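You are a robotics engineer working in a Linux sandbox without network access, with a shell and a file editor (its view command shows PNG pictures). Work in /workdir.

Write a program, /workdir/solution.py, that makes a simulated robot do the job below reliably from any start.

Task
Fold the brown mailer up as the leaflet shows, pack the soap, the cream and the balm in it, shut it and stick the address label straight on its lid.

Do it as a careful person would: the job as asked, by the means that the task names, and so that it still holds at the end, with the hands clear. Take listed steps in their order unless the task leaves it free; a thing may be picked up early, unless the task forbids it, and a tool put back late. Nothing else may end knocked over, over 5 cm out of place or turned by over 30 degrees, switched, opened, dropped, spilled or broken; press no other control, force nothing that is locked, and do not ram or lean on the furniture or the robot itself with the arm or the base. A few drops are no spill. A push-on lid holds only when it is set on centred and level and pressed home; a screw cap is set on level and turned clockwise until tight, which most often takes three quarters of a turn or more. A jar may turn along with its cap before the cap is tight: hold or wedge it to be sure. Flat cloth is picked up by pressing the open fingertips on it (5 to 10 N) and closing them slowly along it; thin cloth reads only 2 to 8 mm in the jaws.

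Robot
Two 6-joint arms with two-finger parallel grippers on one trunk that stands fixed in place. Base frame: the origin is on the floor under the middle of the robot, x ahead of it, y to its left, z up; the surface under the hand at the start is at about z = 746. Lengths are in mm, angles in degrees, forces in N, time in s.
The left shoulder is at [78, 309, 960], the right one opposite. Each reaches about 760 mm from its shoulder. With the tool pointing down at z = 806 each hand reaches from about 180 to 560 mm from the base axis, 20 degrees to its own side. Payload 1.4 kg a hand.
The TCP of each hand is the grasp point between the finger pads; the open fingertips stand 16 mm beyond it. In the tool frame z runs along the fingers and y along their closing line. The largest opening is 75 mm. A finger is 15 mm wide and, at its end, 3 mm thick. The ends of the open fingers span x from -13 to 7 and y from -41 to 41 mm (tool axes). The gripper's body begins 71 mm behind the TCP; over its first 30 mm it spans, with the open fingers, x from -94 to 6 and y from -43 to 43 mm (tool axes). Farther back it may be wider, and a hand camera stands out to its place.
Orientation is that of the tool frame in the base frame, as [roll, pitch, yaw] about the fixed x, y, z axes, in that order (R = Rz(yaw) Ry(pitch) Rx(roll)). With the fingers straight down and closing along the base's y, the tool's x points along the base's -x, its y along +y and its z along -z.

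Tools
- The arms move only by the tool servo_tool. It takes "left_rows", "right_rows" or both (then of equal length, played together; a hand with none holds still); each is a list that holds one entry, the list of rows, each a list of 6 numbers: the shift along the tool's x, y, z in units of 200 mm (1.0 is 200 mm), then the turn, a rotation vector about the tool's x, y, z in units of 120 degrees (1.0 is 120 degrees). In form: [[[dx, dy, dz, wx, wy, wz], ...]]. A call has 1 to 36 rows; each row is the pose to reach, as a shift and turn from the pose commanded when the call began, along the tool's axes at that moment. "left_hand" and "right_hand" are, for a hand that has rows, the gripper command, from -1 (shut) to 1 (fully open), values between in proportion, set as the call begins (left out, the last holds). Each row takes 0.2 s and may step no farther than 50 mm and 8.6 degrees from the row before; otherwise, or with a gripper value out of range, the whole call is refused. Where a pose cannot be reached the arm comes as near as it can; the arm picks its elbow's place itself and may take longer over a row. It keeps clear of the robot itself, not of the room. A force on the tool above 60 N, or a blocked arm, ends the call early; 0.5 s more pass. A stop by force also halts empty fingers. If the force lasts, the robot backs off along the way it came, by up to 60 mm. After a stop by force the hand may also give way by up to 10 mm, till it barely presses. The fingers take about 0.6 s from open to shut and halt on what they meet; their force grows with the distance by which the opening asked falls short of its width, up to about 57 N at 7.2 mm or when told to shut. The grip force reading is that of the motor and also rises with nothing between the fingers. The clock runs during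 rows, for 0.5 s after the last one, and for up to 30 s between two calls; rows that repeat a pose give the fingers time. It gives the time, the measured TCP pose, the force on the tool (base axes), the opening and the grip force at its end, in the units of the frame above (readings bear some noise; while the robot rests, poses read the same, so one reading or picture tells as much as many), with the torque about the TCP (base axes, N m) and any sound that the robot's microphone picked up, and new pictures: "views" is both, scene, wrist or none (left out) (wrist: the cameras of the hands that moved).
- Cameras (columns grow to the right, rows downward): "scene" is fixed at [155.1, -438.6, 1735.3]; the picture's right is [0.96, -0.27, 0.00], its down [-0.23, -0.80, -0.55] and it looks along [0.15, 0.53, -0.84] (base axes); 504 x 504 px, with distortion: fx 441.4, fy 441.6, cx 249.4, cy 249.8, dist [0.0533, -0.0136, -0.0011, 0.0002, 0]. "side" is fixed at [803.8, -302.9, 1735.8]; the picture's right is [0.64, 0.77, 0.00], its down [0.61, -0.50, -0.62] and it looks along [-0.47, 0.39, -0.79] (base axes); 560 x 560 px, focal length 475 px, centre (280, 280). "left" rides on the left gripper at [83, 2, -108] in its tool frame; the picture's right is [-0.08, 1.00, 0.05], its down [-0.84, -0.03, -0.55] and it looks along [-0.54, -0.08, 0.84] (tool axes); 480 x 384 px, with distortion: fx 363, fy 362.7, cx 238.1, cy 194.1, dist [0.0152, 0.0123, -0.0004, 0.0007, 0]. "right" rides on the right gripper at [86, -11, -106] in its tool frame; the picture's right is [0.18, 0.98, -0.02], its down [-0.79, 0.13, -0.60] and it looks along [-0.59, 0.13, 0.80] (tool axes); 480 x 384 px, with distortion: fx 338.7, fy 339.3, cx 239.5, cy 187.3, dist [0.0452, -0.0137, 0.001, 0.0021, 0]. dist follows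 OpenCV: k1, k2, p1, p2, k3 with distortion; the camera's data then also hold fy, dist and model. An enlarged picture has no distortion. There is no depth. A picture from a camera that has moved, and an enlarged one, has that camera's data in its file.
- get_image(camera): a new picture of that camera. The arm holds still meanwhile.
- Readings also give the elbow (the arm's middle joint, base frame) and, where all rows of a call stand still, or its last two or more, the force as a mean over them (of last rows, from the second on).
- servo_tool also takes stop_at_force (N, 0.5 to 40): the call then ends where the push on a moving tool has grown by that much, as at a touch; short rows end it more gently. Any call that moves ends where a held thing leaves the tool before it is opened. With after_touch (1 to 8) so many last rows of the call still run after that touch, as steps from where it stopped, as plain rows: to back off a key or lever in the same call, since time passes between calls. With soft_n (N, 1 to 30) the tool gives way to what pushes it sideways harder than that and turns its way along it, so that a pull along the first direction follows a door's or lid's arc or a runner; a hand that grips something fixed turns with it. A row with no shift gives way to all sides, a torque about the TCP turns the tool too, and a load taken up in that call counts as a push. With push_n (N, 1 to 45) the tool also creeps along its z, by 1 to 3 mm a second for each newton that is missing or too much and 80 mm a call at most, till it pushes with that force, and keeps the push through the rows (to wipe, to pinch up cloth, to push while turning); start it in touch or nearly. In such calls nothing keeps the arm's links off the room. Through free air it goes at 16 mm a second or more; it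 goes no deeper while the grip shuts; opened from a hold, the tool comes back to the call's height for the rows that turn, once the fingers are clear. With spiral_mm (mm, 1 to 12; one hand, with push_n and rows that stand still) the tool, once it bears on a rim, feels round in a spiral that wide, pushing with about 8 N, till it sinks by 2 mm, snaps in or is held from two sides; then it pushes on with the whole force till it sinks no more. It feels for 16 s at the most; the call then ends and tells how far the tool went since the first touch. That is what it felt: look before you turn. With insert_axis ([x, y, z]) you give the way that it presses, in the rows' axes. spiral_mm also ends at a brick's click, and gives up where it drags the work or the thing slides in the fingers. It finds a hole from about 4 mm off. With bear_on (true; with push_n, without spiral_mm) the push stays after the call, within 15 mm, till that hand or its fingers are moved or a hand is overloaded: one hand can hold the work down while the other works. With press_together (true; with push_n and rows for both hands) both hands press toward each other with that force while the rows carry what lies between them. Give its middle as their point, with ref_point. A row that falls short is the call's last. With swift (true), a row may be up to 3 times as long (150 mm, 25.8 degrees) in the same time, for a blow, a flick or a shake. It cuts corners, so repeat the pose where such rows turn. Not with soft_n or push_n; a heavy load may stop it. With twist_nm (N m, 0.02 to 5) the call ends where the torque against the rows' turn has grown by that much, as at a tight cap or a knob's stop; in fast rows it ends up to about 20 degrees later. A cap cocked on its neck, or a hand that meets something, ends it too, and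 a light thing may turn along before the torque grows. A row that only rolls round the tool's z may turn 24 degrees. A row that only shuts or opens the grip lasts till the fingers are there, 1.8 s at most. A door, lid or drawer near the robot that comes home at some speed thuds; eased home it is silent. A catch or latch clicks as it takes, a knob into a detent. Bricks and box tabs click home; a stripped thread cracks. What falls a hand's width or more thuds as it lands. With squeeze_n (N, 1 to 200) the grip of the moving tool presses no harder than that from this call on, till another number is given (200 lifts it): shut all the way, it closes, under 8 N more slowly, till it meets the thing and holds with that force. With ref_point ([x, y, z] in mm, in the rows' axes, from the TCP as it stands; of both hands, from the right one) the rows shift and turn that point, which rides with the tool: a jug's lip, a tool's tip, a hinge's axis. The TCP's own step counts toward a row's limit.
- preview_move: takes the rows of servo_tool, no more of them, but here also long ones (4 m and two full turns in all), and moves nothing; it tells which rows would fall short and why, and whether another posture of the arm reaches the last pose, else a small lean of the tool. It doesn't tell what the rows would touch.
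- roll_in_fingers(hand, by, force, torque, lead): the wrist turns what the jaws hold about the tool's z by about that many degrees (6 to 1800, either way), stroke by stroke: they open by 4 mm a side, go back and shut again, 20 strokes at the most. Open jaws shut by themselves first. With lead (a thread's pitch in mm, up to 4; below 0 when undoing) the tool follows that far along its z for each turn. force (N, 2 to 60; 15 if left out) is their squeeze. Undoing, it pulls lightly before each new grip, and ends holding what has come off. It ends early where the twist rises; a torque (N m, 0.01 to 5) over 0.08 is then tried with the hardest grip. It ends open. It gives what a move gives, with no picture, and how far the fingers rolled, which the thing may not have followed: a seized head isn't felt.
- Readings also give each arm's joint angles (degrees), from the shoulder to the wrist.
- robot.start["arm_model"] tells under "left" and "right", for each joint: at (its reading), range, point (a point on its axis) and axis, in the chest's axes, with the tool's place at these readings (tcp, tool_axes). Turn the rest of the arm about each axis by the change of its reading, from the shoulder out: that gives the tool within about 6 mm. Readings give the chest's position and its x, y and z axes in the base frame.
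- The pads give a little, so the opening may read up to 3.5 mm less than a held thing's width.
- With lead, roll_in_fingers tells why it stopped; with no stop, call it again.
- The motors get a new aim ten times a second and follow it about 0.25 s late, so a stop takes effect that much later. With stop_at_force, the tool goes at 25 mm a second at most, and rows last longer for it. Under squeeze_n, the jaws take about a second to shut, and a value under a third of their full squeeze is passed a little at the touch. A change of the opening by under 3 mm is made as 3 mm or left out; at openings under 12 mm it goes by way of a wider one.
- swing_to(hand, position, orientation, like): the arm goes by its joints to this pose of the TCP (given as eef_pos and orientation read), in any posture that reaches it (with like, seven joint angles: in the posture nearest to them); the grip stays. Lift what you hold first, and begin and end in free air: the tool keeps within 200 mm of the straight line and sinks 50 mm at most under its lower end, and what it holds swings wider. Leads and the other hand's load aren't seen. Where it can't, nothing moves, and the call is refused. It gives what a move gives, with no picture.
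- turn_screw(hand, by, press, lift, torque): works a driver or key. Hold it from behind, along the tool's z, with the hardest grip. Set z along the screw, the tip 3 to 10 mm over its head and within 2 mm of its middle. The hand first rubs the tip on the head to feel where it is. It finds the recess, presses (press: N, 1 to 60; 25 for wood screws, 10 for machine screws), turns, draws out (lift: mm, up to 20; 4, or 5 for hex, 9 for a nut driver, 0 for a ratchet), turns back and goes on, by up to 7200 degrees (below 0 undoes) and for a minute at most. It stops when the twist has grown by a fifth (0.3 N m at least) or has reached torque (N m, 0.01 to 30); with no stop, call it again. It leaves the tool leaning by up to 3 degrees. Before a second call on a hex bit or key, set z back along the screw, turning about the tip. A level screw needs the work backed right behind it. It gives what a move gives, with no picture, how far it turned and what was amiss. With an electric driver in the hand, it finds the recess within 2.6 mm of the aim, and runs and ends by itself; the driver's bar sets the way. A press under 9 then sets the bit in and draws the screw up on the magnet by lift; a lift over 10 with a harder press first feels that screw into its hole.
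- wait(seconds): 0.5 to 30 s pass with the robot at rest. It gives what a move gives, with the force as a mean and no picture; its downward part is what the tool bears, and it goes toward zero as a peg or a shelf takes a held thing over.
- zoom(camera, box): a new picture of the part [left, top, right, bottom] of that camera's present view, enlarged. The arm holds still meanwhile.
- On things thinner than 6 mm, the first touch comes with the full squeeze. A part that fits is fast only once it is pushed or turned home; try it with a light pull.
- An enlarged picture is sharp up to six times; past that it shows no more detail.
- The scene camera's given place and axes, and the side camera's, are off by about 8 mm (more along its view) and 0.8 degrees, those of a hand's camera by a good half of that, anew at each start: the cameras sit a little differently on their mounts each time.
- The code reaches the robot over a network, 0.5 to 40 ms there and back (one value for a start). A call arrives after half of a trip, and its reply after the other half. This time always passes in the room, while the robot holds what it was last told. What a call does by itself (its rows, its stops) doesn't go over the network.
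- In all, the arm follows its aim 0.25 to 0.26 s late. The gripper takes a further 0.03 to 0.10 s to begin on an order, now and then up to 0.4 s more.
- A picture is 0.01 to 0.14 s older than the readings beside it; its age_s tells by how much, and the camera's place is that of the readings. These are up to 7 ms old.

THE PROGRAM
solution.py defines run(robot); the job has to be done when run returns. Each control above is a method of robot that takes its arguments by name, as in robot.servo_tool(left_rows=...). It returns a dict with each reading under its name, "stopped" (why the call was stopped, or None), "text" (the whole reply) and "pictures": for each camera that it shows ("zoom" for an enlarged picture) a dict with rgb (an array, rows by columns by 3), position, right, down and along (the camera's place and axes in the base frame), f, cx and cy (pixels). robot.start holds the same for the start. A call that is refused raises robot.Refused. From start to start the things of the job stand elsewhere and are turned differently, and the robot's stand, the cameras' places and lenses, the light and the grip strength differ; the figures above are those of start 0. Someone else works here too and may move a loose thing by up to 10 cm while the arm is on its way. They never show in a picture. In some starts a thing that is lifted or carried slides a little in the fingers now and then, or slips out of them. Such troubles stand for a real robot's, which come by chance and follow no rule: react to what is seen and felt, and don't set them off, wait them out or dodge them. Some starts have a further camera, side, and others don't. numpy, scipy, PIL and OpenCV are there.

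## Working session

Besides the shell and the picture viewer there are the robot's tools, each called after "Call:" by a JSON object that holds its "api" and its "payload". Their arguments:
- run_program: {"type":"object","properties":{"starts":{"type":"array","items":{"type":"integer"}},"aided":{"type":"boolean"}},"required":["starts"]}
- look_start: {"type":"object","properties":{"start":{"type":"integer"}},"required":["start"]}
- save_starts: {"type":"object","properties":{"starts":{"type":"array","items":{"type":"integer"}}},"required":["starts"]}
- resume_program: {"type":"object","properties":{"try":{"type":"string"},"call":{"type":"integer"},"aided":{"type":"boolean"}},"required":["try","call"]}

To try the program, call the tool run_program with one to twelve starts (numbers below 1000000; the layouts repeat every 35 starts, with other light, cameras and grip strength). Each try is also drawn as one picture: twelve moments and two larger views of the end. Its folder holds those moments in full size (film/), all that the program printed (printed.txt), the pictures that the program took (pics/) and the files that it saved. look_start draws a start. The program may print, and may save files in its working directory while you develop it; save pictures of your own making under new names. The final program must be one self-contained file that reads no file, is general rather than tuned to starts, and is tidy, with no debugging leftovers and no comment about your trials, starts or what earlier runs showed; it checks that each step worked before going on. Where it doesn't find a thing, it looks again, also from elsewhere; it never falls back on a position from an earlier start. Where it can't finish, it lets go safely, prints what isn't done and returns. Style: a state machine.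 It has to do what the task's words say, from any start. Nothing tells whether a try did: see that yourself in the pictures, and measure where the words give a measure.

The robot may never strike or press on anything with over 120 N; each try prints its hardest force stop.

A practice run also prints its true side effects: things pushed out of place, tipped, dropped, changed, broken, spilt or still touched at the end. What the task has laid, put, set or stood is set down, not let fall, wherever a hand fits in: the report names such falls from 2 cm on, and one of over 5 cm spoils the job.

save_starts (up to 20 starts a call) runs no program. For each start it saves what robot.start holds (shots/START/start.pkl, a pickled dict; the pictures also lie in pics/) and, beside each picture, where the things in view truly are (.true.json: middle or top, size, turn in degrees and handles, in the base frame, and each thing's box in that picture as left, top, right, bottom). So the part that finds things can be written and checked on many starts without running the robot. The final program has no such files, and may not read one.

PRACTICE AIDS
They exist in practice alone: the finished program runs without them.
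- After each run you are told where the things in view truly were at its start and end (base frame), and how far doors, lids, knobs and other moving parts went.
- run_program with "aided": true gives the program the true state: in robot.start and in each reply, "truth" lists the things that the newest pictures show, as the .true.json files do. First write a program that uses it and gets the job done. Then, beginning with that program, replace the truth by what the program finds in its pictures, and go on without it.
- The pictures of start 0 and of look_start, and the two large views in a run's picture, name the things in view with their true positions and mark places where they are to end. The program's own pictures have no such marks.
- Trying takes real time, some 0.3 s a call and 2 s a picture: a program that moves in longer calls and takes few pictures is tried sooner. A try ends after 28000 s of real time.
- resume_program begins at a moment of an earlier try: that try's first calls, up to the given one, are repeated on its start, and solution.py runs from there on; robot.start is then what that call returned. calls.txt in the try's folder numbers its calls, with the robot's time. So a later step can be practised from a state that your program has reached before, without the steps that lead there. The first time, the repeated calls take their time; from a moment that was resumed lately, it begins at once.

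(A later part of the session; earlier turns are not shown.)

View /workdir/runs/040_start31/film.png

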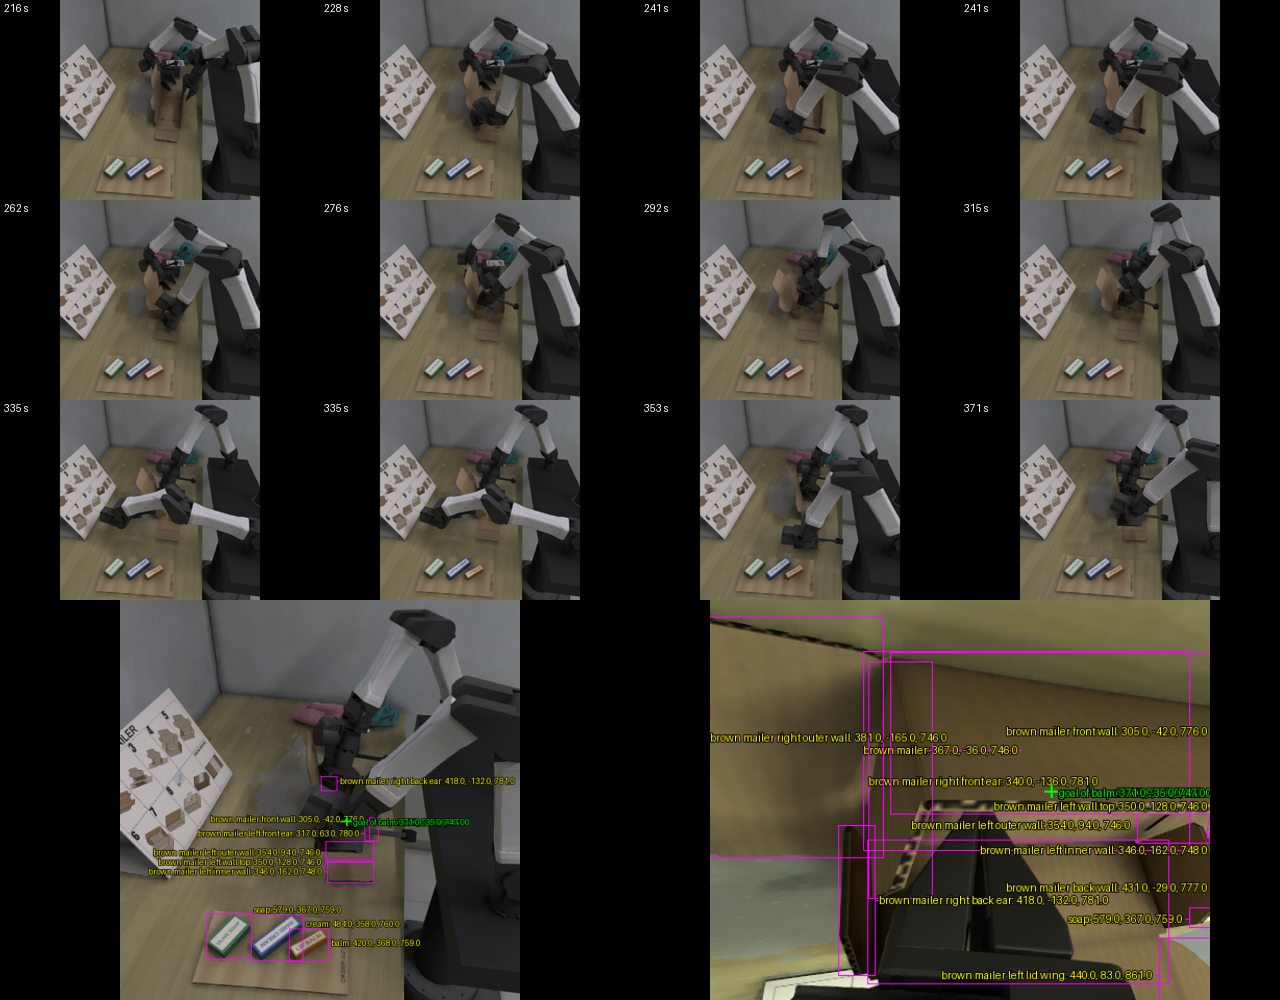

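```bash
cd /workdir && for r in 032 037 038 039; do echo == $r; grep -o "^\[[0-9]* [0-9]*s\] [a-zA-Z= ]*\|Linner=[-0-9]*\|Ltop=[-0-9]*\|Louter=[-0-9]*" runs/${r}_start31/notes.txt | tr '\n' ' ' | sed 's/\[/\n[/g' | grep "L[ito]" | cut -c1-100; done; cat src/e_survey.py; cat tools/ctx.py
```

```text
== 032
[64 88s] rubbed l at  Linner=2 Ltop=2 Louter=4 
[67 93s] wedged l at  Linner=1 Ltop=1 Louter=3 
[68 95s] under l at  Linner=5 Ltop=6 Louter=10 
[69 96s] gripped l at  Linner=16 Ltop=12 Louter=10 
[75 107s] swung l at  Linner=16 Ltop=11 Louter=10 
[79 119s] released l at  Linner=4 Louter=2 
[80 120s] == CHECKPOINT tipped TRUE box Linner=4 Louter=2 
== 037
[86 135s] raised l at  Louter=1 
[90 145s] let go l at  Louter=1 
[91 146s] look  Louter=1 
[91 146s] == CHECKPOINT raised TRUE box Louter=1 
== 038
[111 242s] left back ear l at  Linner=4 
[115 262s] left front ear l at  Linner=4 
[118 266s] look  Linner=4 
[118 266s] == CHECKPOINT left ears TRUE box Linner=4 
[133 330s] look  Linner=4 
[135 330s] == CHECKPOINT ears TRUE box Linner=4 
== 039
[111 241s] left back ear l at  Linner=4 
[115 264s] left front ear l at  Linner=4 
[118 267s] look  Linner=4 
[118 267s] == CHECKPOINT left ears TRUE box Linner=4 
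[133 325s] look  Linner=4 
[135 325s] == CHECKPOINT ears TRUE box Linner=4 
from d_plan import *  # DEV


# ---------------------------------------------------------------- the bench

def other(hand):
    return HANDS[1 - HANDS.index(hand)]


class Bench:
    """What is known of the table, and the moves that any step may use."""

    def __init__(self, robot):
        self.rig = Rig(robot)
        self.arms = self.rig.arms
        self.place = None
        self.angles = {}
        self.obstacles = {}

    def boxes(self):
        """Place and half sizes of all that the hands keep clear of, the robot's own plate included."""
        left, right = (apply(arm.foot(arm.errors), arm.chain.points[0]) for arm in self.arms.values())
        x, y, z = (left + right) / 2
        turn = math.degrees(math.atan2(right[0] - left[0], left[1] - right[1]))
        return [(placed(x, y, turn, z - 74), vec(112, 424, 30)), *self.obstacles.values()]

    def room(self, hand, poses, opening=0.0, floor=0.0, card=True):
        """Per pose, the least room (mm) to the table, the things on it, the other arm and the joints' ends."""
        centres, radii, margin = body_spheres(self.arms[hand], poses, opening)
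        mate = self.arms[other(hand)]
        theirs, their_radii, _ = body_spheres(mate, mate.pose, mate.opening)
        free = centres[..., 2] - floor
        for place, half in self.boxes():
            free = np.minimum(free, box_distance(centres, place, half))
        if card and self.place is not None:
            free = np.minimum(free, card_distance(centres, self.place, self.angles))
        return np.min([(free - radii).min(-1), 6 * margin, sphere_gap(centres, radii, theirs, their_radii) - 10,
                       plate_gap(self.arms[hand], self.arms[hand].posture(poses)[0], opening)], 0)

    def route(self, hand, target, opening):
        """Row poses through free air to the target; it goes over or round what is in the way."""
        arm = self.arms[hand]
        start = arm.goal
        ends = np.minimum(12.0, self.room(hand, [start, target], opening) - 1.5)

        def spare(poses):
            away = np.array([np.linalg.norm(poses[:, :3, 3] - p[:3, 3], axis=1) for p in (start, target)])
            need = np.minimum(12.0, np.min(ends[:, None] + 0.1 * np.maximum(away - 60, 0), 0))
            return self.room(hand, poses, opening) - need

        for height, back in ((0, 0), (50, 0), (100, 0), (0, 70), (160, 0), (130, 70), (220, 0), (200, 100), (280, 0)):
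            exits = [p @ frame(p=(0, 0, -back)) for p in (start, target)]
            over = [shifted(p, EZ * max(0, height - apply(p, TIP)[2])) for p in exits]
            stops = [start, *(self.within_reach(hand, p) for p in (exits[0], *over, exits[1])), target]
            path = [p for a, b in zip(stops, stops[1:]) if np.abs(gap(a, b)).max() > 0.05
                    for p in self.rig.sweep(hand, a, b)] or [target]
            fine = np.array([blend(a, b, s) for a, b in zip([start] + path, path) for s in (0.25, 0.5, 0.75, 1)])
            if spare(fine).min() >= 0:
                return path
        corners = search_way(*arm.posture([start, target])[0], lambda q: spare(arm.poses(q)) >= 0)
        note("search", hand, corners is not None and len(corners), ends)  # TRACE
        if corners is None:
            raise Failure(f"there is no free way for the {hand} hand")
        path = [start]
        for a, b in zip(corners, corners[1:]):
            leg = arm.poses(joint_line(a, b))
            for pose, after in zip(leg, leg[1:]):
                if steps_between(path[-1], after, 40, 7) > 1:
                    path.append(pose)
            path += [leg[-1]] * 2
        return path[1:-2] + [target]

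    def within_reach(self, hand, pose):
        arm = self.arms[hand]
        for _ in range(6):
            q = arm.posture(pose)[0]
            if q[2] > 0:
                break
            pose = shifted(pose, 25 * unit((apply(arm.stand, arm.chain.points[0]) - pose[:3, 3]) * vec(1, 1, 0)))
        if arm.chain.margin(q) > 3:
            return pose
        return arm.true_pose(np.clip(q, arm.chain.low + 3, arm.chain.high - 3), 0.0)

    def go(self, hand, target, grip=None, then=(), speed=60):
        """Travel to the target, then on along straight lines through the poses in then."""
        path = self.route(hand, target, max(self.arms[hand].opening, grip or 0))
        if then:
            path += [target] + through(target, then, speed)
        self.rig.play({hand: path}, None if grip is None else {hand: grip})

    def rest_pose(self, hand):
        return self.arms[hand].true_pose(vec(-35, -8, 112, 68, 90, 0), 0.0)

    def park(self, *hands):
        self.rig.play({h: self.route(h, self.rest_pose(h), self.arms[h].opening) for h in hands},
                      {h: 0 for h in hands})

    def find_blank(self):
        """Place the flat blank by the fixed cameras, and those cameras by the blank."""
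        found = {}
        for camera in self.rig.fixed:
            view = self.rig.picture(camera)
            ahead = placed(400, 0, 0)
            place, _ = search_blank(view, inv(ahead) @ view.pose, (200, 300), np.arange(-180, 180, 3), 5)
            place = ahead @ place
            view = self.rig.close_up(camera, apply(place, cut_edges({})[0] * 1.08))
            place = place @ search_blank(view, inv(place) @ view.pose, (24, 24), np.arange(-4, 4.1), 2)[0]
            seen, _, good, share = fit_camera(view, inv(place) @ view.pose, {}, [25, 25, 15, 1, 1, 2],
                                              [6, 4, 3, 2, 1.5, 1.2])
            note("blank", camera, good, share, place[:2, 3])  # TRACE
            if good > 130 and share > 0.35:
                found[camera] = (good, place, seen)
        if not found:
            return False
        self.place = max(found.values(), key=lambda f: f[0])[1]
        for camera, (_, _, seen) in found.items():
            self.rig.fixed[camera].pose = self.place @ seen
        self.trusted = list(found)
        return True

    def sight_blank(self, hand, view, wide):
        """Measure the hand camera's pose against the flat blank and keep it for the arm's calibration."""
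        arm = self.arms[hand]
        pose = inv(self.place) @ view.pose
        if wide:
            pose = inv(search_blank(view, pose, (70, 70), np.arange(-10.5, 10.6, 1.5), 3)[0]) @ pose
        seen, info, good, share = fit_camera(view, pose, {}, [30, 30, 30, 5, 5, 5], [8, 6, 4, 3, 2, 1.5, 1.2])
        note("sight", hand, good, share, gap(inv(self.place) @ arm.pose, seen @ inv(arm.eye())))  # TRACE
        if good < 60 or share < 0.62:
            return not wide and self.sight_blank(hand, view, True)
        spread = 3 * np.linalg.inv(info + 1e-6 * np.eye(6)) + np.diag([0.3] * 3 + [0.05] * 3) ** 2
        arm.sights.append((arm.q, arm.slack, self.place, seen, np.linalg.cholesky(np.linalg.inv(spread)).T))
        return True

    def calibrate(self, hand):
        """Look at the blank from many sides, to learn where this hand truly is."""
        arm, s = self.arms[hand], SIGN[hand]
        views = []
        for x, y, z, heading, tilt, spin in (
                (-20, 90, 190, 0, 0, 180), (0, 110, 140, 90, 20, 120), (30, 130, 100, 90, 10, 75),
                (60, 120, 80, 80, 40, 170), (-30, 150, 80, 90, 50, 215), (-20, 60, 90, 100, 40, 270),
                (-50, 0, 110, 180, 35, 260), (20, -40, 120, 0, 0, 225), (-60, -70, 100, 270, 15, 170),
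                (-60, 40, 90, 190, 40, 90), (110, 60, 110, 180, 25, 100), (60, 40, 100, 20, 20, 165),
                (-80, 80, 75, 0, 15, 190)):
            tip = self.place[:3, 3] + vec(x, s * y, z)
            options = [tip_pose(tip, leaning(s * heading, tilt * k, s * (180 + (spin - 180) * k)))
                       for k in (1, 0.85, 0.7, 0.5, 0.3)] + [tip_pose(tip, leaning(s * 150, 25, s * 170))]
            usable = np.flatnonzero(self.room(hand, options) > 20)
            if not len(usable):
                continue
            self.go(hand, options[usable[0]])
            views.append(self.rig.picture(hand))
            if len(views) in (3, 8):
                arm.trace_fingers(views)
            if self.sight_blank(hand, views[-1], len(arm.sights) < 5):
                misfit = arm.calibrate()
        if len(arm.sights) < 6 or np.median(misfit) > 4:
            raise Failure(f"the {hand} hand's camera does not make out the blank")
        note("calibrated", hand, misfit, arm.errors)  # TRACE
"""ctx(ck) -> namespace of the dev build and a revived job (no robot)"""
import sys,glob,pickle,zlib,base64
def ctx(ck,cls='Mover',extra=''):
    s='\n'.join(l for f in sorted(glob.glob('/workdir/src/[a-z]_*.py')) for l in open(f).read().split('\n') if not l.endswith('# DEV'))
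    g={'__name__':'sol'}; exec(compile(s+'\n'+extra,'all.py','exec'),g); open('/tmp/all.py','w').write(s)
    g['CHECKPOINT']=base64.b64encode(zlib.compress(open('/workdir/runs/'+ck,'rb').read()))
    return g,g['revive'](g[cls],None)
```

```bash
cd /workdir && cat src/b_card.py
```

```text
from a_kin import *  # DEV


# ---------------------------------------------------------------- the mailer's shape
# Mailer frame: origin on the table under the middle of the bottom, x toward the lid,
# y to the left, z up. Lengths are those of the die cut.

THICK = 3.0
MID = THICK / 2
DEPTH, WIDTH, HEIGHT = 56.5, 98.3, 63.0
LID_AT, TUCK_AT, TUCK_END = 119.4, 227.8, 284.4
EAR_AT, EAR_END = 95.0, 147.5
TOP_AT, INNER_AT, INNER_END = 161.4, 168.1, 229.5
WING_AT, WING_END = 86.7, 141.1
SIGN = {"left": 1, "right": -1}


class Panel:
    """A stiff part of the blank. Its rim lists (x, y, cut): cut marks the edge to the next corner."""

    def __init__(self, parent, point, axis, rim, holes=()):
        self.parent, self.point, self.axis = parent, vec(*point, MID), np.array(axis, float)
        self.outline = np.array([c[:2] for c in rim], float)
        places, normals = [], []
        for loop, way in [(rim, 1)] + [(hole, -1) for hole in holes]:
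            xy = np.array([c[:2] for c in loop], float)
            nxt = np.roll(xy, -1, 0)
            way *= np.sign((xy[:, 0] * nxt[:, 1] - xy[:, 1] * nxt[:, 0]).sum())
            for a, b, corner in zip(xy, nxt, loop):
                length = np.linalg.norm(b - a)
                count = max(1, int((length - 3) / 4))
                if corner[2] and length > 4:
                    for s in (np.arange(count) - (count - 1) / 2) * 4 / length + 0.5:
                        places.append([*(a + s * (b - a)), MID])
                        normals.append(way * vec(b[1] - a[1], a[0] - b[0], 0) / length)
        self.places, self.normals = np.reshape(places, (-1, 3)), np.reshape(normals, (-1, 3))
        self.corner = self.outline.min(0) - 2
        cover = np.ones((np.ptp(self.outline, axis=0)[::-1] + 5).astype(int), np.uint8)
        cv2.fillPoly(cover, [np.round((self.outline - self.corner) * 8).astype(np.int32)], 0, shift=3)
        self.beside = ndimage.distance_transform_edt(cover) - ndimage.distance_transform_edt(1 - cover)

    def outside(self, xy):
        """How far points in the panel's plane lie beyond its rim; negative within."""
        within = np.clip(xy - self.corner, 0, np.array(self.beside.shape[::-1]) - 1)
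        i = np.round(within).astype(int)
        return self.beside[i[..., 1], i[..., 0]] + np.linalg.norm(xy - self.corner - within, axis=-1)

    def covers(self, xy):
        return self.outside(xy) < 0


def die_cut():
    def both(half):
        back = [(x, -y, half[i - 1][2] if i else 0) for i, (x, y, _) in enumerate(half)]
        return half + back[::-1]

    slots = [[(a * 17.7, b * 89.6, 1), (a * 41.3, b * 89.6, 1), (a * 41.3, b * 94.1, 1), (a * 17.7, b * 94.1, 1)]
             for a in (1, -1) for b in (1, -1)]
    panels = {
        "bottom": Panel(None, (-DEPTH, 0), -EY, both([(-DEPTH, WIDTH, 0), (DEPTH, WIDTH, 0)]), slots),
        "front": Panel("bottom", (-DEPTH, 0), EY, both(
            [(-DEPTH, 95.7, 0), (-119.1, 95.7, 1), (-119.1, 11, 1), (-113.6, 9.5, 1), (-109.6, 5.5, 1),
             (-108.1, 0.1, 1)])),
        "back": Panel("bottom", (DEPTH, 0), -EY, both([(DEPTH, 95.7, 0), (LID_AT, 95.7, 0)])),
        "lid": Panel("back", (LID_AT, 0), -EY, both(
            [(LID_AT, 87.7, 0), (220.7, 87.7, 1), (228.4, 87.7, 1), (228.4, 82.7, 0)])),
        "tuck": Panel("lid", (TUCK_AT, 0), -EY, both(
            [(TUCK_AT, 82.7, 1), (264.4, 82.7, 1), (272.1, 81.2, 1), (278.5, 76.8, 1), (282.9, 70.4, 1),
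             (TUCK_END, 62.7, 1)])),
    }
    ear = [(59.4, EAR_AT, 1), (59.4, 144, 1), (62.6, EAR_END, 1), (101.3, EAR_END, 1), (115.1, 122.8, 1),
           (116.9, EAR_AT, 0)]
    for side, s in SIGN.items():
        for name, parent, at, rim in (
            ("outer", "bottom", WIDTH, [(-56.5, WIDTH, 1), (-57.7, 104, 1), (-57.7, 162.2, 0), (57.7, 162.2, 1),
                                        (57.7, 104, 1), (56.5, WIDTH, 0)]),
            ("top", side + " outer", TOP_AT, [(-53.7, TOP_AT, 1), (-53.6, INNER_AT, 0), (53.6, INNER_AT, 1),
                                              (53.7, TOP_AT, 0)]),
            ("inner", side + " top", INNER_AT, [
                (-53.6, INNER_AT, 1), (-50.7, INNER_END, 1), (-40.5, INNER_END, 0), (-38.5, 232.5, 0),
                (-20.5, 232.5, 0), (-18.5, INNER_END, 1), (18.5, INNER_END, 0), (20.5, 232.5, 0), (38.5, 232.5, 0),
                (40.5, INNER_END, 1), (50.7, INNER_END, 1), (53.6, INNER_AT, 0)]),
            ("front ear", "front", EAR_AT, [(-x, y, cut) for x, y, cut in ear]),
            ("back ear", "back", EAR_AT, ear),
            ("wing", "lid", WING_AT, [(121.4, WING_AT, 1), (123.9, 98, 1), (130.6, 110, 1), (141.2, 122.2, 1),
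                                      (153.7, 132.2, 1), (167.9, WING_END, 1), (202.9, WING_END, 1),
                                      (221.2, WING_AT, 0)]),
        ):
            panels[f"{side} {name}"] = Panel(parent, (0, s * at), s * EX, [(x, s * y, cut) for x, y, cut in rim])
    return panels


PANELS = die_cut()


def folded(angles):
    """Pose of each panel in the mailer frame. The bottom's own angle tips it about its front crease."""
    poses = {}
    for name, p in PANELS.items():
        poses[name] = poses.get(p.parent, np.eye(4)) @ hinge(p.point, p.axis, angles.get(name, 0.0))
    return poses


def cut_edges(angles):
    """Points along all cut edges with their outward normals and their panels' normals."""
    poses = folded(angles)
    places = np.vstack([apply(poses[n], p.places) for n, p in PANELS.items()])
    normals = np.vstack([p.normals @ poses[n][:3, :3].T for n, p in PANELS.items()])
    faces = np.vstack([np.tile(poses[n][:3, 2], (len(p.places), 1)) for n, p in PANELS.items()])
    return places, normals, faces


EDGE_OWNER = np.concatenate([[n] * len(p.places) for n, p in PANELS.items()])


def in_sight(angles, places, owners, eye):
    """Which points no other panel hides from the eye."""
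    seen = np.ones(len(places), bool)
    for name, t in folded(angles).items():
        back = inv(t)
        a, b = apply(back, places), apply(back, eye)
        s = (MID - a[:, 2]) / (b[2] - a[:, 2] + 1e-9)
        cross = a + s[:, None] * (b - a)
        seen &= ~((s > 0) & (s < 1) & (np.abs(a[:, 2] - MID) > MID + 0.2) & (owners != name)
                  & PANELS[name].covers(cross[:, :2]))
    return seen


# ---------------------------------------------------------------- pictures

class View:
    """A picture with its camera."""

    def __init__(self, picture):
        self.rgb = np.asarray(picture["rgb"], np.uint8)
        axes = np.c_[picture["right"], picture["down"], picture["along"]]
        self.pose = frame(Rotation.from_matrix(axes).as_matrix(), picture["position"])
        self.f = vec(picture["f"], picture.get("fy", picture["f"]))
        self.centre = vec(picture["cx"], picture["cy"]) - 0.5
        self.dist = np.array(picture.get("dist", np.zeros(5)), float)
        log = np.log(self.rgb.astype(np.float32) + 6)
        self.layers = np.dstack([np.log(self.rgb.astype(np.float32) @ np.float32([0.3, 0.59, 0.11]) + 6),
                                 log[..., 0] - log[..., 1], log[..., 1] - log[..., 2]])
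        self.free = np.ones(self.rgb.shape[:2], np.float32)

    def distort(self, xy):
        k1, k2, p1, p2, k3 = self.dist
        x, y = xy[..., 0], xy[..., 1]
        r2 = np.minimum(x * x + y * y, 1.5)
        s = 1 + r2 * (k1 + r2 * (k2 + r2 * k3))
        return np.stack([x * s + 2 * p1 * x * y + p2 * (r2 + 2 * x * x),
                         y * s + p1 * (r2 + 2 * y * y) + 2 * p2 * x * y], -1)

    def project(self, pts, pose):
        c = apply(inv(pose), pts)
        xy = np.clip(c[..., :2] / np.maximum(c[..., 2:], 1e-3), -4, 4)
        return self.distort(xy) * self.f + self.centre

    def rays(self, px, pose):
        seen = (np.asarray(px, float) - self.centre) / self.f
        xy = seen.copy()
        for _ in range(5):
            xy += seen - self.distort(xy)
        return np.concatenate([xy, np.ones_like(xy[..., :1])], -1) @ pose[:3, :3].T

    def on_plane(self, px, pose, z):
        d = self.rays(px, pose)
        return pose[:3, 3] + d * (z - pose[2, 3]) / d[..., 2:]


def sample(image, px):
    """The image's values at these pixels; zero outside."""
    flat = np.ascontiguousarray(px, np.float32).reshape(-1, px.shape[-2], 2)
    out = cv2.remap(image, flat, None, cv2.INTER_LINEAR, borderMode=cv2.BORDER_CONSTANT)
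    return out.reshape(px.shape[:-1] + image.shape[2:])


def plan_grid(low, high, step, z):
    x, y = np.meshgrid(np.arange(low[0], high[0], step), np.arange(low[1], high[1], step))
    return np.dstack([x, y, np.full_like(x, z)])


def placed(x, y, yaw, z=0.0):
    return frame(rot(EZ, yaw), (x, y, z))


def search_blank(view, pose, reach, yaws, step):
    """Best place of the flat blank on the plane z = 0, within reach of the origin, and its score."""
    half = np.ceil((300 + np.asarray(reach)) / step) * step
    px = view.project(plan_grid(-half, half + 1, step, THICK), pose)
    coarse = max(0.5, 0.4 * step * view.f[0] / np.linalg.norm(pose[:3, 3]))
    valid = cv2.erode((sample(view.free, px) > 0.99).astype(np.float32), np.ones((5, 5)))
    red = cv2.GaussianBlur(sample(cv2.GaussianBlur(view.layers[..., 1], (0, 0), coarse), px), (0, 0), 1.0)
    slope = np.dstack(np.gradient(red)[::-1])
    slope *= (valid / (np.linalg.norm(slope, axis=2) + 0.02))[..., None]
    dark = cv2.morphologyEx(view.layers[..., 0], cv2.MORPH_BLACKHAT, np.ones((7, 7)))
    dark = sample(cv2.GaussianBlur(np.clip(dark - 0.1, 0, 0.4), (0, 0), coarse), px) * valid
    dark = cv2.GaussianBlur(dark, (0, 0), 1.0) - cv2.GaussianBlur(dark, (0, 0), 4.0)
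    field = np.dstack([slope, 5 * dark]).astype(np.float32)
    places, normals, _ = cut_edges({})
    size = int(np.ceil(300 / step))
    best = (-1.0, None)
    for yaw in yaws:
        r = rot(EZ, yaw)
        p, n = places @ r.T, normals @ r.T
        facing = (n * unit(pose[:3, 3] - p)).sum(1) > 0.1
        stencil = np.zeros((2 * size + 1, 2 * size + 1, 3), np.float32)
        i = np.round(p[:, :2] / step).astype(int) + size
        np.add.at(stencil, (i[:, 1], i[:, 0]), np.c_[-n[:, :2], facing])
        _, score, _, at = cv2.minMaxLoc(cv2.matchTemplate(field, stencil, cv2.TM_CCORR))
        if score > best[0]:
            best = (score, placed(*((np.array(at) + size) * step - half), yaw))
    return best[1], best[0]


def profiles(view, px, across, reach):
    """The picture's layers along short lines through px, and whether each line is unobstructed."""
    offsets = np.arange(-reach, reach + 0.1, 0.5)
    line = px[:, None] + offsets[None, :, None] * across[:, None]
    along = across[:, None, ::-1] * vec(1, -1)
    values = sum(sample(view.layers, line + k * along) for k in (-1.5, 0, 1.5)) / 3
    return offsets, values, sample(view.free, line) > 0.99


def peaks(offsets, score, spread):
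    """Sub-pixel place and height of the best peak in each row, nearer ones preferred."""
    top = (score >= np.roll(score, 1, 1)) & (score > np.roll(score, -1, 1))
    i = np.argmax(np.where(top, np.minimum(score, 2.5) * np.exp(-0.5 * (offsets / spread) ** 2), 0), 1)
    i = np.clip(i, 1, len(offsets) - 2)
    a, b, c = (score[np.arange(len(i)), i + k] for k in (-1, 0, 1))
    shift = np.clip(0.5 * (a - c) / np.minimum(a - 2 * b + c, -1e-9), -1, 1)
    return offsets[i] + 0.5 * shift, np.where(top[np.arange(len(i)), i] & (np.minimum(a, c) > 0), b, 0)


def match_edges(view, pose, angles, spread, only=None):
    """Look for the mailer's cut edges near where they should show.

    Returns the edge points used, how far off their panel's middle plane each is taken,
    the search directions, the found pixels and a weight for each.
    """
    places, normals, faces = cut_edges(angles)
    sight = unit(pose[:3, 3] - places)
    side = np.sign((faces * sight).sum(1))
    px = view.project(places, pose)
    along = view.project(places + np.cross(faces, normals), pose) - px
    across = unit(along[:, ::-1] * vec(1, -1) + 1e-9)
    across *= np.sign(((view.project(places + normals, pose) - px) * across).sum(1))[:, None]
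    width = np.abs(((view.project(places + THICK * faces, pose) - px) * across).sum(1))
    dark = ((normals * sight).sum(1) > 0) & (width > 0.5)
    lift = np.where(dark, 0, side * MID)
    px = view.project(places + lift[:, None] * faces, pose)
    use = (sample(view.free, px) > 0.99) & in_sight(angles, places, EDGE_OWNER, pose[:3, 3])
    use &= ~crowded(angles, places + 2.6 * normals)
    if only is not None:
        use &= np.isin(EDGE_OWNER, only)
    index = np.flatnonzero(use)
    if not len(index):
        return index, lift[index], across[index], px[index], lift[index]
    px, across, width, dark = px[index], across[index], width[index], dark[index]
    margin = 0.5 * width.max() + 3
    offsets, values, free = profiles(view, px, across, np.ceil(2.5 * spread + margin))
    light = ndimage.gaussian_filter1d(values[..., 0], 1.2, axis=1)
    rise = np.gradient(light, axis=1)
    rows, cols = np.arange(len(px))[:, None], np.arange(len(offsets))[None]
    k = np.maximum(np.round(width), 2).astype(int)[:, None]
    before, after = -rise[rows, np.maximum(cols - k, 0)], rise[rows, np.minimum(cols + k, cols.max())]
    ridge = np.where(np.minimum(before, after) > 0, np.sqrt(np.abs(before * after)), 0) / 0.04
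    step = -ndimage.gaussian_filter1d(values[..., 1], 2.5, axis=1, order=1) / 0.009
    score = np.where(dark[:, None], ridge, step) * ndimage.minimum_filter1d(free, 13, axis=1)
    score[:, np.abs(offsets) > 2.5 * spread + 0.6] = 0
    offset, height = peaks(offsets, score, spread)
    weight = np.clip(height - 0.4, 0, 1) * np.where(dark, 1.0, 0.5)
    return index, lift[index], across, px + offset[:, None] * across, weight


def crowded(angles, points):
    """Which points lie within some panel: an edge so close to another is no clear feature."""
    hit = np.zeros(len(points), bool)
    for name, t in folded(angles).items():
        p = apply(inv(t), points)
        hit |= (np.abs(p[:, 2] - MID) < MID) & PANELS[name].covers(p[:, :2]) & (EDGE_OWNER != name)
    return hit


def refine(x, sigma, measure, spreads):
    """Robust Gauss-Newton fit. measure(x, spread) gives a residual function and weights."""
    x0, x = np.array(x, float), np.array(x, float)
    prior = 1 / np.asarray(sigma, float) ** 2
    for spread in spreads:
        residual, weight = measure(x, spread)
        r = residual(x)
        jac = np.stack([(residual(x + d) - r) / 0.02 for d in 0.02 * np.eye(len(x))], 1)
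        step = np.zeros(len(x))
        for _ in range(6):
            w = weight / (1 + ((r + jac @ step) / (0.4 * spread)) ** 2) / (0.5 * spread) ** 2
            info = jac.T @ (jac * w[:, None])
            step = -np.linalg.solve(info + np.diag(prior), jac.T @ (w * r) + prior * (x - x0))
        x += step
    return x, info, residual(x), weight


def fit_camera(view, pose, angles, sigma, spreads, only=None):
    """The camera's pose in the mailer frame, with its information matrix and the edges' agreement."""
    def measure(x, spread):
        index, lift, across, found, weight = match_edges(view, nudge(pose, x), angles, spread, only)
        places, _, faces = cut_edges(angles)
        pts = places[index] + lift[:, None] * faces[index]
        return (lambda y: ((view.project(pts, nudge(pose, y)) - found) * across).sum(1)), weight

    x, info, r, weight = refine(np.zeros(6), sigma, measure, spreads)
    good = int(((np.abs(r) < 1.2) & (weight > 0.1)).sum())
    return nudge(pose, x), info, good, good / max(len(r), 1)
```

```bash
cd /workdir && cat > /tmp/a.py <<'E'
import sys; sys.path.insert(0,'/workdir/tools')
from ctx import *
import numpy as np
np.set_printoptions(precision=1,suppress=True)
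g,job=ctx('006_start31/ck_59.pkl'); print(job.place[:2,3], np.degrees(np.arctan2(job.place[1,0],job.place[0,0])))
L=pickle.load(open('/workdir/runs/040_start31/log.pkl','rb'))
for e in L:
    if 142<=e['n']<=149:
        m=g['inv'](e['place']); s=g['vec'](0,25,16)
        print(e['n'],g['apply'](m@e['pose']['left'],s),g['apply'](m@e['goal']['left'],s),e['reply']['left_contact_force'])
print([t for t in L[-1]['reply']['truth'] if t['name'] in('brown mailer','brown mailer left inner wall')])
E
python3 /tmp/a.py; cat src/c_rig.py
```

```text
[371. -33.] 0.0
142 [115.4  78.   62. ] [114.1  76.7  66.2] [-1.9, 0.8, 0.0]
143 [ -4.1 234.    2.2] [ -2.  234.5   0.4] [-0.4, 0.5, 2.2]
144 [ -4.1 234.5   2.1] [ -2.  234.5   0.4] [-2.1, 0.3, 5.6]
145 [  4.8 211.3  17.7] [ -2.  229.   14.4] [-1.0, 0.5, -0.9]
146 [ -2.5 235.5   0.9] [ -2.  235.5   1.3] [-2.0, 1.0, 4.5]
147 [ -2.6 235.9   0.7] [ -2.  235.5   1.3] [-1.0, -1.3, 4.4]
148 [ -2.  233.2   1.4] [ -2.  222.5   1. ] [0.2, 8.6, 4.8]
149 [ -2.  232.4  11.4] [ -2.  215.2  21. ] [1.2, 7.7, -0.1]
[{'name': 'brown mailer', 'centre': [367.0, -36.0, 746.0], 'size': [196.0, 113.0, 3.0], 'yaw': -84.0, 'tilt': 0, 'foot_top_z': [744.0, 747.0]}, {'name': 'brown mailer left inner wall', 'centre': [346.0, 162.0, 748.0], 'handles': [[344.0, 185.0, 750.0]], 'moves': 'turns', 'axis': [0.99, 0.11, 0.0], 'pivot': [350.0, 132.0, 746.0], 'now': 4.3, 'shut_open': [90.0, 0.0]}]
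from b_card import *  # DEV


# ---------------------------------------------------------------- the arms
# The work frame has the base's axes, with z = 0 on the table top.

TIP = vec(0, 0, 16)
FRICTION = vec(0.15, 0.39, 0.18, 0.14, 0.24, 0.23)
BACKLASH = 0.13
STIFFNESS = vec(78, 78, 74, 14, 14, 11)
# Errors of an arm: joint zeros, joint scales, sag of the wrist, stand, camera mount.
ERROR_MEAN = np.r_[0, 0.6, 0.4, 0, 0, 0, -0.2, 0, -0.4, 0, -0.2, 0, 0.4, 0.1, 0.2, 0.13,
                   0, 0, 0, 0, -0.9, 0, np.zeros(6)]
ERROR_SIGMA = np.r_[1.2, 1.2, 1.2, 2.5, 2.5, 2.5, 0.3, 0.8, 0.6, 0.7, 0.5, 0.2, 0.3, 0.3, 0.1, 0.1,
                    20, 20, 12, 0.4, 0.5, 1.0, 5, 4, 5, 0.4, 0.4, 0.4]
# Half the thickness of the shut fingers along the tool's z.
FINGER_Z, FINGER_HALF = vec(-63, -53, -12, 16), vec(23.3, 23.3, 6.3, 1.9)


class Failure(Exception):
    """A step that cannot be finished."""


def tool_pose(tip, pointing, front):
    """Tool pose with the fingertips at tip, the fingers along pointing and the camera toward front."""
    z = unit(np.asarray(pointing, float))
    y = unit(np.cross(z, front))
    return tip_pose(tip, np.c_[np.cross(y, z), y, z])


def tip_pose(tip, r):
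    return frame(r, np.asarray(tip, float) - r @ TIP)


def shifted(t, d):
    return frame(t[:3, :3], t[:3, 3] + d)


def reading(reply, hand):
    turn = Rotation.from_euler("xyz", reply[hand + "_orientation"], degrees=True)
    return frame(turn.as_matrix(), reply[hand + "_eef_pos"])


class Arm:
    """One arm: what it reads, what it was last told, and where its tool truly is."""

    def __init__(self, start, hand, table):
        self.hand, self.chain = hand, Chain(start, hand)
        self.stand = frame(p=(0, 0, -table))
        self.errors = ERROR_MEAN.copy()
        self.aim = reading(start, hand)
        self.mount = inv(self.aim) @ View(start["pictures"][hand]).pose
        self.way, self.push = np.zeros(6), np.zeros(3)
        self.sights, self.outline = [], None
        self.q, self.slack = self.chain.at, 0.0
        self.read(start)
        self.wanted = self.q

    def read(self, reply):
        seed = np.array(reply[self.hand + "_joint angles"], float)[JOINTS]
        q = self.chain.solve(reading(reply, self.hand), seed)[0]
        self.slack = np.clip(self.slack + (q[0] - self.q[0]) / BACKLASH, -1, 1)
        self.q = q
        self.opening = reply[self.hand + "_grip_width"]
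        self.force = np.array(reply.get(self.hand + "_mean force", reply[self.hand + "_contact_force"]), float)

    def true_pose(self, q, slack, errors=None):
        e = self.errors if errors is None else errors
        tool, points, axes = self.chain.links(q)
        load = (np.cross(apply(tool, vec(-44, 0, -115)) - points[3:5], -0.011 * EZ) * axes[3:5]).sum(1)
        dq = e[:6] + e[6:12] * (q - vec(20, 50, 70, 45, 90, 0)) / 100
        dq[0] -= BACKLASH * slack
        dq[3:5] += e[12:14] * load + e[14:16] * np.tanh(load / 0.1)
        return self.foot(e) @ self.chain.links(q + dq)[0]

    def foot(self, errors):
        """The robot's base frame in the work frame, as this arm finds it."""
        root = self.chain.points[0]
        return self.stand @ frame(rotvec(errors[19:22]), errors[16:19] + root) @ frame(p=-root)

    @property
    def pose(self):
        return self.true_pose(self.q, self.slack)

    @property
    def tip(self):
        return apply(self.pose, TIP)

    @property
    def goal(self):
        return self.true_pose(self.wanted, self.way[0])

    def eye(self, errors=None):
        e = self.errors if errors is None else errors
        return self.mount @ frame(rotvec(e[25:28]), e[22:25])

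    def posture(self, poses):
        """Nearly exact joint readings for many true tool poses, and the places of the arm's joints."""
        foot = self.foot(self.errors)
        q, joints = self.chain.posture(inv(foot) @ np.asarray(poses))
        return q - self.errors[:6], apply(foot, joints)

    def poses(self, postures):
        return self.foot(self.errors) @ self.chain.links(postures + self.errors[:6])[0]

    def lead(self, q, push):
        """How far the joints' commands have to lie ahead for the fingertips to exert this push."""
        tool, points, axes = self.chain.links(q)
        tip = tool[..., None, :3, :3] @ TIP + tool[..., None, :3, 3]
        return np.degrees(np.cross(axes, tip - points) @ push / 1000 / STIFFNESS)

    def joints(self, pose, slack=0.0):
        exact = self.posture(pose)[0]
        q = np.clip(exact, self.chain.low, self.chain.high)
        for _ in range(2):
            q = q + wrap(exact - self.posture(self.true_pose(q, slack))[0])
        return q

    def rows(self, path, pushes):
        """Rows for true tool poses, led so that the soft joints overcome their friction and exert the pushes."""
        aims = [self.aim]
        for pose, push in zip(path, pushes):
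            q = self.joints(pose, self.way[0])
            if self.chain.margin(q) < -3:
                raise Failure(f"the {self.hand} hand cannot reach its next pose")
            way = np.clip(self.way + (q - self.wanted) / 0.12, -1, 1)
            q[0] += BACKLASH * (way[0] - self.way[0])
            self.wanted, self.way = q, way
            self.push = np.array(push, float)
            lead = FRICTION * way + self.lead(q, self.push)
            aim = self.chain.links(np.clip(q + lead, self.chain.low + 1, self.chain.high - 1))[0]
            step = gap(aims[-1], aim)
            excess = max(np.linalg.norm(step[:3]) / 49.5, np.linalg.norm(step[3:]) / 8.5)
            aims.append(aim if excess <= 1 else blend(aims[-1], aim, 1 / excess))
        back, self.aim = inv(aims.pop(0)), aims[-1]
        return [[float(v) for v in np.r_[d[:3, 3] / 200, logrot(d[:3, :3]) / 120]] for d in (back @ a for a in aims)]

    def restart(self):
        self.aim, self.wanted, self.way = self.chain.links(self.q)[0], self.q, np.zeros(6)
        self.push = np.zeros(3)

    def view(self, picture):
        """The hand camera's picture, with its true pose and with the fingers masked."""
        view = View(picture)
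        view.pose = self.pose @ self.eye()
        for s in (1, -1):
            for rim in ([(7, 16), (-7, 16), (7, -12), (-34, -12)], [(7, -12), (-34, -12), (7, -66), (-96, -50)]):
                corners = [(x, s * (self.opening / 2 + k * np.interp(z - 13 * (z < -20), FINGER_Z, FINGER_HALF)), z)
                           for x, z in rim for k in (0, 1)] + [(7, s * (self.opening / 2 + 23.3), -53)] * (rim[0][1] < 0)
                hull = cv2.convexHull(np.round(view.project(np.array(corners), self.eye())).astype(np.int32))
                cv2.fillConvexPoly(view.free, hull, 0)
        body = [(x, y, z) for x in (7, -96) for y in (-62, 62) for z in (-60, -80)]
        cv2.fillConvexPoly(view.free, cv2.convexHull(view.project(np.array(body), self.eye()).astype(np.int32)), 0)
        view.free = cv2.erode(view.free, np.ones((7, 7) if self.outline else (31, 31)))
        return view

    def trace_fingers(self, views):
        """Find the outline of the shut fingers in pictures with different backgrounds."""
        view = views[0]
        light = cv2.GaussianBlur(np.median([v.layers[..., 0] for v in views], axis=0), (0, 0), 0.8)
        z = np.r_[np.arange(12, -10, -2.0), np.arange(-16, -48, -3.0)]
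        half = np.interp(z, FINGER_Z, FINGER_HALF)
        places = np.vstack([np.c_[0 * z + 6.3, s * half, z] for s in (1, -1)] + [[6.1, 0, 15.6]] * 6)
        outward = np.vstack([np.tile(s * EY, (len(z), 1)) for s in (1, -1)] + [unit(EX + EZ)] * 6)
        px = view.project(places, self.mount)
        across = unit(view.project(places + outward, self.mount) - px)
        shifts = np.stack(np.meshgrid(np.arange(-30, 31), np.arange(-30, 31)), -1).reshape(-1, 1, 2)
        contrast = sample(light, px + shifts + 2 * across) - sample(light, px + shifts - 2 * across)
        px = px + shifts[np.argmax(contrast.sum(1))]
        offsets = np.arange(-9, 9.1, 0.5)
        rise = np.gradient(np.exp(sample(light, px[:, None] + offsets[:, None] * across[:, None])), axis=1)
        offset, _ = peaks(offsets, rise / rise.max(), 8)
        self.outline = (view, places, across, px + offset[:, None] * across)

    def calibrate(self):
        """Fit the arm's errors to the camera poses that were measured against the blank."""
        def residual(e):
            parts = [root @ gap(seen, inv(place) @ self.true_pose(q, slack, e) @ self.eye(e))
                     for q, slack, place, seen, root in self.sights]
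            if self.outline:
                view, places, across, found = self.outline
                parts.append(((view.project(places, self.eye(e)) - found) * across).sum(1) / 3)
            return np.concatenate(parts + [(e - ERROR_MEAN) / ERROR_SIGMA])

        count = 6 * len(self.sights)
        for _ in range(2):
            r = residual(self.errors)
            jac = np.stack([(residual(self.errors + d) - r) / 0.01 for d in 0.01 * np.eye(len(ERROR_MEAN))], 1)
            w = np.ones(len(r))
            for _ in range(8):
                step = -np.linalg.solve(jac.T @ (jac * w[:, None]), jac.T @ (w * r))
                misfit = ((r + jac @ step)[:count].reshape(-1, 6) ** 2).mean(1)
                w[:count] = np.repeat(1 / (1 + misfit / 3), 6)
            self.errors = self.errors + step
        return misfit


def steps_between(a, b, shift, turn):
    d = gap(a, b)
    return max(1, math.ceil(np.linalg.norm(d[:3]) / shift), math.ceil(np.linalg.norm(d[3:]) / turn))


def through(start, poses, speed):
    """Row poses along straight lines through the given poses, at about speed mm/s."""
    path = []
    for a, b in zip([start] + list(poses), poses):
        n = steps_between(a, b, min(0.2 * speed, 42), 7.0)
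        at_tip = frame(p=TIP)
        path += [blend(a @ at_tip, b @ at_tip, (i + 1) / n) @ inv(at_tip) for i in range(n)]
    return path


class Rig:
    """Both arms and the cameras, moved and read in the work frame."""

    def __init__(self, robot):
        self.robot = robot
        start = robot.start
        self.table = start["chest position"][2] - 210
        self.arms = {h: Arm(start, h, self.table) for h in HANDS}
        self.fixed = {c: View(p) for c, p in start["pictures"].items() if c not in HANDS}
        for view in self.fixed.values():
            view.pose = shifted(view.pose, -self.table * EZ)
        self.heard = ""

    def call(self, tool, **args):
        reply = getattr(self.robot, tool)(**args)
        if "left_eef_pos" in reply:
            for arm in self.arms.values():
                arm.read(reply)
        self.heard += " ".join(str(v) for k, v in reply.items() if "sound" in k or "heard" in k)
        trace(self, tool, args, reply)  # TRACE
        return reply

    def play(self, paths, grips=None, pushes=None, **options):
        """Run row poses for one or both hands, with a push of the fingertips for each row."""
        count = max(len(p) for p in paths.values())
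        paths = {h: p + p[-1:] * (count - len(p)) for h, p in paths.items()}
        pushes = {h: list((pushes or {}).get(h, [np.zeros(3)])) for h in paths}
        pushes = {h: p + p[-1:] * (count - len(p)) for h, p in pushes.items()}
        for first in range(0, count, 36):
            part = slice(first, first + 36)
            args = {h + "_rows": [self.arms[h].rows(p[part], pushes[h][part])] for h, p in paths.items()}
            for h, width in (grips or {}).items():
                args[h + "_hand"] = float(np.clip(width / 37.5 - 1, -1, 1))
            reply = self.call("servo_tool", **args, **options)
            short = any("out of reach" in key for key in reply)
            for h in paths:
                if reply["stopped"] or short:
                    self.settle(h, reply)
                elif abs(self.arms[h].way[0]) == 1:
                    self.arms[h].slack = self.arms[h].way[0]
            if reply["stopped"] or short:
                raise Failure(f"a move of the {' and '.join(paths)} hand ended early")

    def settle(self, hand, reply):
        """After a call that ended early, command the hand to where it is."""
        self.arms[hand].restart()
        try:
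            self.call("swing_to", hand=hand, position=list(reply[hand + "_eef_pos"]),
                      orientation=list(reply[hand + "_orientation"]))
        except self.robot.Refused:
            pass

    def line(self, hand, poses, speed=100, grip=None, push=(0, 0, 0), **options):
        path = through(self.arms[hand].goal, poses, speed)
        self.play({hand: path}, None if grip is None else {hand: grip}, {hand: [vec(*push)]}, **options)

    def press(self, hand, push, rows=3):
        arm = self.arms[hand]
        self.play({hand: [arm.goal] * rows}, None, {hand: np.linspace(arm.push, push, rows + 1)[1:]})

    def grip(self, hand, width, rows=3, **options):
        self.play({hand: [self.arms[hand].goal] * rows}, {hand: width}, **options)

    def sweep(self, hand, a, b):
        """Row poses from a to b: the fingertips go straight while the wrist turns the way its joints allow."""
        arm = self.arms[hand]
        qa, qb = arm.joints(a), arm.joints(b)
        pa, pb = apply(a, TIP), apply(b, TIP)
        n = steps_between(a, b, 40, 7.0)
        for _ in range(30):
            path = [tip_pose(pa + s * (pb - pa), arm.true_pose(qa + s * (qb - qa), 0.0)[:3, :3])
                    for s in np.arange(1, n + 1) / n]
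            if arm.chain.margin(arm.posture(path)[0]).min() < 1:
                path = [arm.true_pose(qa + s * (qb - qa), 0.0) for s in np.arange(1, n + 1) / n]
            if all(steps_between(p, q, 44, 7.6) == 1 for p, q in zip([a] + path, path)):
                break
            n += 1 + n // 10
        return path

    def picture(self, camera):
        picture = self.call("get_image", camera=camera)["pictures"][camera]
        if camera in HANDS:
            return self.arms[camera].view(picture)
        view = View(picture)
        view.pose = self.fixed[camera].pose
        return view

    def close_up(self, camera, points):
        """An enlarged picture from a fixed camera that takes in these points."""
        whole = self.fixed[camera]
        px = whole.project(points, whole.pose)
        size = np.array(whole.rgb.shape[1::-1])
        half = np.clip(0.5 * np.ptp(px, axis=0).max() + 6, size.min() / 12, size.min() / 2)
        middle = np.clip(0.5 * (px.min(0) + px.max(0)), half, size - half)
        box = [int(round(v)) for v in np.r_[middle - half, middle + half]]
        view = View(self.call("zoom", camera=camera, box=box)["pictures"]["zoom"])
        view.pose = whole.pose
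        return view
```

```bash
cd /workdir && python3 - <<'E'
import re
s=open('src/z_dev.py').read()
s=s.replace("return placed(*t['centre'][:2], t['yaw'] + 90)","return placed(371, -33, 0) @ inv(placed(376, -38, -1)) @ placed(*t['centre'][:2], t['yaw'] + 90)")
s=s.replace("if np.abs(d[:2]).max() > 2.5 or abs(d[5]) > 1.2: job.place = p","if np.abs(d[:2]).max() > 1.4 or abs(d[5]) > 1.2: job.place = p")
open('src/z_dev.py','w').write(s)
E
cat > exp/e13.py <<'E'
def main(robot):
    job=revive(SideFolder,robot); rig=job.rig; true_obstacles(job)
    job.angles.update({'back':60,'front':78,'left back ear':94,'left front ear':71,'right back ear':76,'right front ear':86})
    true_look(job)
    job.hold('right',-15,-45,24,[{'back':a} for a in (80,100)])
    job.crease('left','back',(165,70),2,97,'lid',0.5); job.angles['back']=80; true_look(job); checkpoint(job,'ready')
    job.raise_flap('left'); job.angles.update({'left outer':48,'left top':25,'left inner':8}); true_look(job); checkpoint(job,'flap up')
    job.roll_flap('left'); job.park('left'); snap(job,130,at=(0,60,40)); checkpoint(job,'rolled')
E
tools/bm e13 039_start31/ck_135.pkl 31 12 | cut -c1-250
```

```text
[136 0s] hold right -150/22/-90 0.81
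[138 6s] plan left ['81/77/-162', '74/66/-162', '74/66/-162'] [0.6 0.7 0.4]
[138 6s] search left 2 [12.   4.3]
[143 15s] == CHECKPOINT ready TRUE 
[143 15s] choose left (0,) [0.  1.1 1.8]
[143 15s] ll last): | main(robot) | job.raise_flap('left'); job.angles.update({'left outer':48,'left top':25,'left inner':8}); true_look(job); checkpoint(job,'flap up') | lean, = self.choose(hand, [(b / 200, (b,)) for b in range(0, 41, 5)], | [(lambd
[143 15s] wall 1 cpu 3
```

```bash
cd /workdir && python3 - <<'E'
s=open('src/i_sides.py').read()
s=s.replace('''    def raise_flap(self, hand):''','''    def take_front(self, hand, shapes=()):
        """Grip the front wall from above. That squares it, and the box then goes with this hand."""
        s, opening = SIGN[hand], 44
        upright = self.shape({"front": 90})

        def at(way, lean, v):
            return fork(self.rim("front", (-DEPTH - HEIGHT, s * v), 180, upright), way, THICK, 90, lean, depth=28)

        options = [(w, b, v) for w in (1, -1) for b in range(-40, 41, 10) for v in (35, 55)]
        centres, radii, _ = body_spheres(self.arms[hand], [at(*o) for o in options], 0)
        across = (radii - s * apply(inv(self.place), centres)[..., 1]).max(1)
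        pose = at(*self.choose(hand, list(zip(across / 80, options)),
                               [(at, self.shape({"front": 0, **a}), opening) for a in shapes or [{}]], False))
        self.go(hand, shifted(pose, 45 * EZ), opening, [pose])
        self.rig.grip(hand, 0)
        st(self, "took", hand)  # TRACE
        if not 1 < self.arms[hand].opening < 5:
            raise Failure("the front wall is not in the fingers")
        self.angles, self.grasp = upright, inv(self.place) @ pose
        self.rig.press(hand, -12 * EZ)

    def heel(self, hand, angle):
        """Roll the held box so that its flap on the far side from this hand leaves the table."""
        edge = INNER_END if self.angles.get(hand + " outer", 0) < 45 else WIDTH
        pose = self.place @ hinge(vec(0, SIGN[hand] * edge, 0), -SIGN[hand] * EX, angle) @ self.grasp
        self.shove(hand, [pose, pose], [np.zeros(3), -12 * EZ * (angle == 0)], 40)

    def raise_flap(self, hand):''')
s=s.replace('''        self.pry(hand)
        self.rig.line(hand, [at(lean, *steps[0]) @ frame(p=(0, -s * 10, 0))], 40)
''','''        under = fork(self.flap_rim(hand, -2), s, 60, 45, 0, -14, 5)
        self.go(hand, shifted(under, 26 * crease[:3, 1]), 60)
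        self.heel(other(hand), 4.5)
        st(self, "heeled", other(hand))  # TRACE
        self.rig.line(hand, [under, shifted(under, 15 * EZ)], 40)
        self.heel(other(hand), 0)
        st(self, "under", hand)  # TRACE
''')
open('src/i_sides.py','w').write(s)
E
cat > exp/e13.py <<'E'
def main(robot):
    job=revive(SideFolder,robot); rig=job.rig; true_obstacles(job)
    job.angles.update({'back':60,'front':78,'left back ear':94,'left front ear':71,'right back ear':76,'right front ear':86})
    true_look(job)
    job.take_front('right',[{'back':100}])
    job.crease('left','back',(165,70),2,97,'lid',0.5); job.angles['back']=80; true_look(job); checkpoint(job,'ready')
    job.raise_flap('left'); job.angles.update({'left outer':48,'left top':25,'left inner':8}); true_look(job); checkpoint(job,'flap up')
    job.roll_flap('left'); job.park('left'); snap(job,130,at=(0,60,40)); checkpoint(job,'rolled')
E
tools/bm e13 039_start31/ck_135.pkl 31 12 | cut -c1-250
```

```text
[136 0s] choose right (1, 40, 55) [0.6]
[139 7s] plan left ['81/77/-162', '74/66/-162', '74/66/180'] [0.6 0.7 0.4]
[139 7s] search left 2 [12.   4.3]
[144 16s] == CHECKPOINT ready TRUE 
[144 16s] choose left (0,) [1.8 2.4 2.6]
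[144 16s] ll last): | main(robot) | job.raise_flap('left'); job.angles.update({'left outer':48,'left top':25,'left inner':8}); true_look(job); checkpoint(job,'flap up') | lean, = self.choose(hand, [(b / 200, (b,)) for b in range(0, 41, 5)], | [(lambd
[144 16s] wall 1 cpu 2
```

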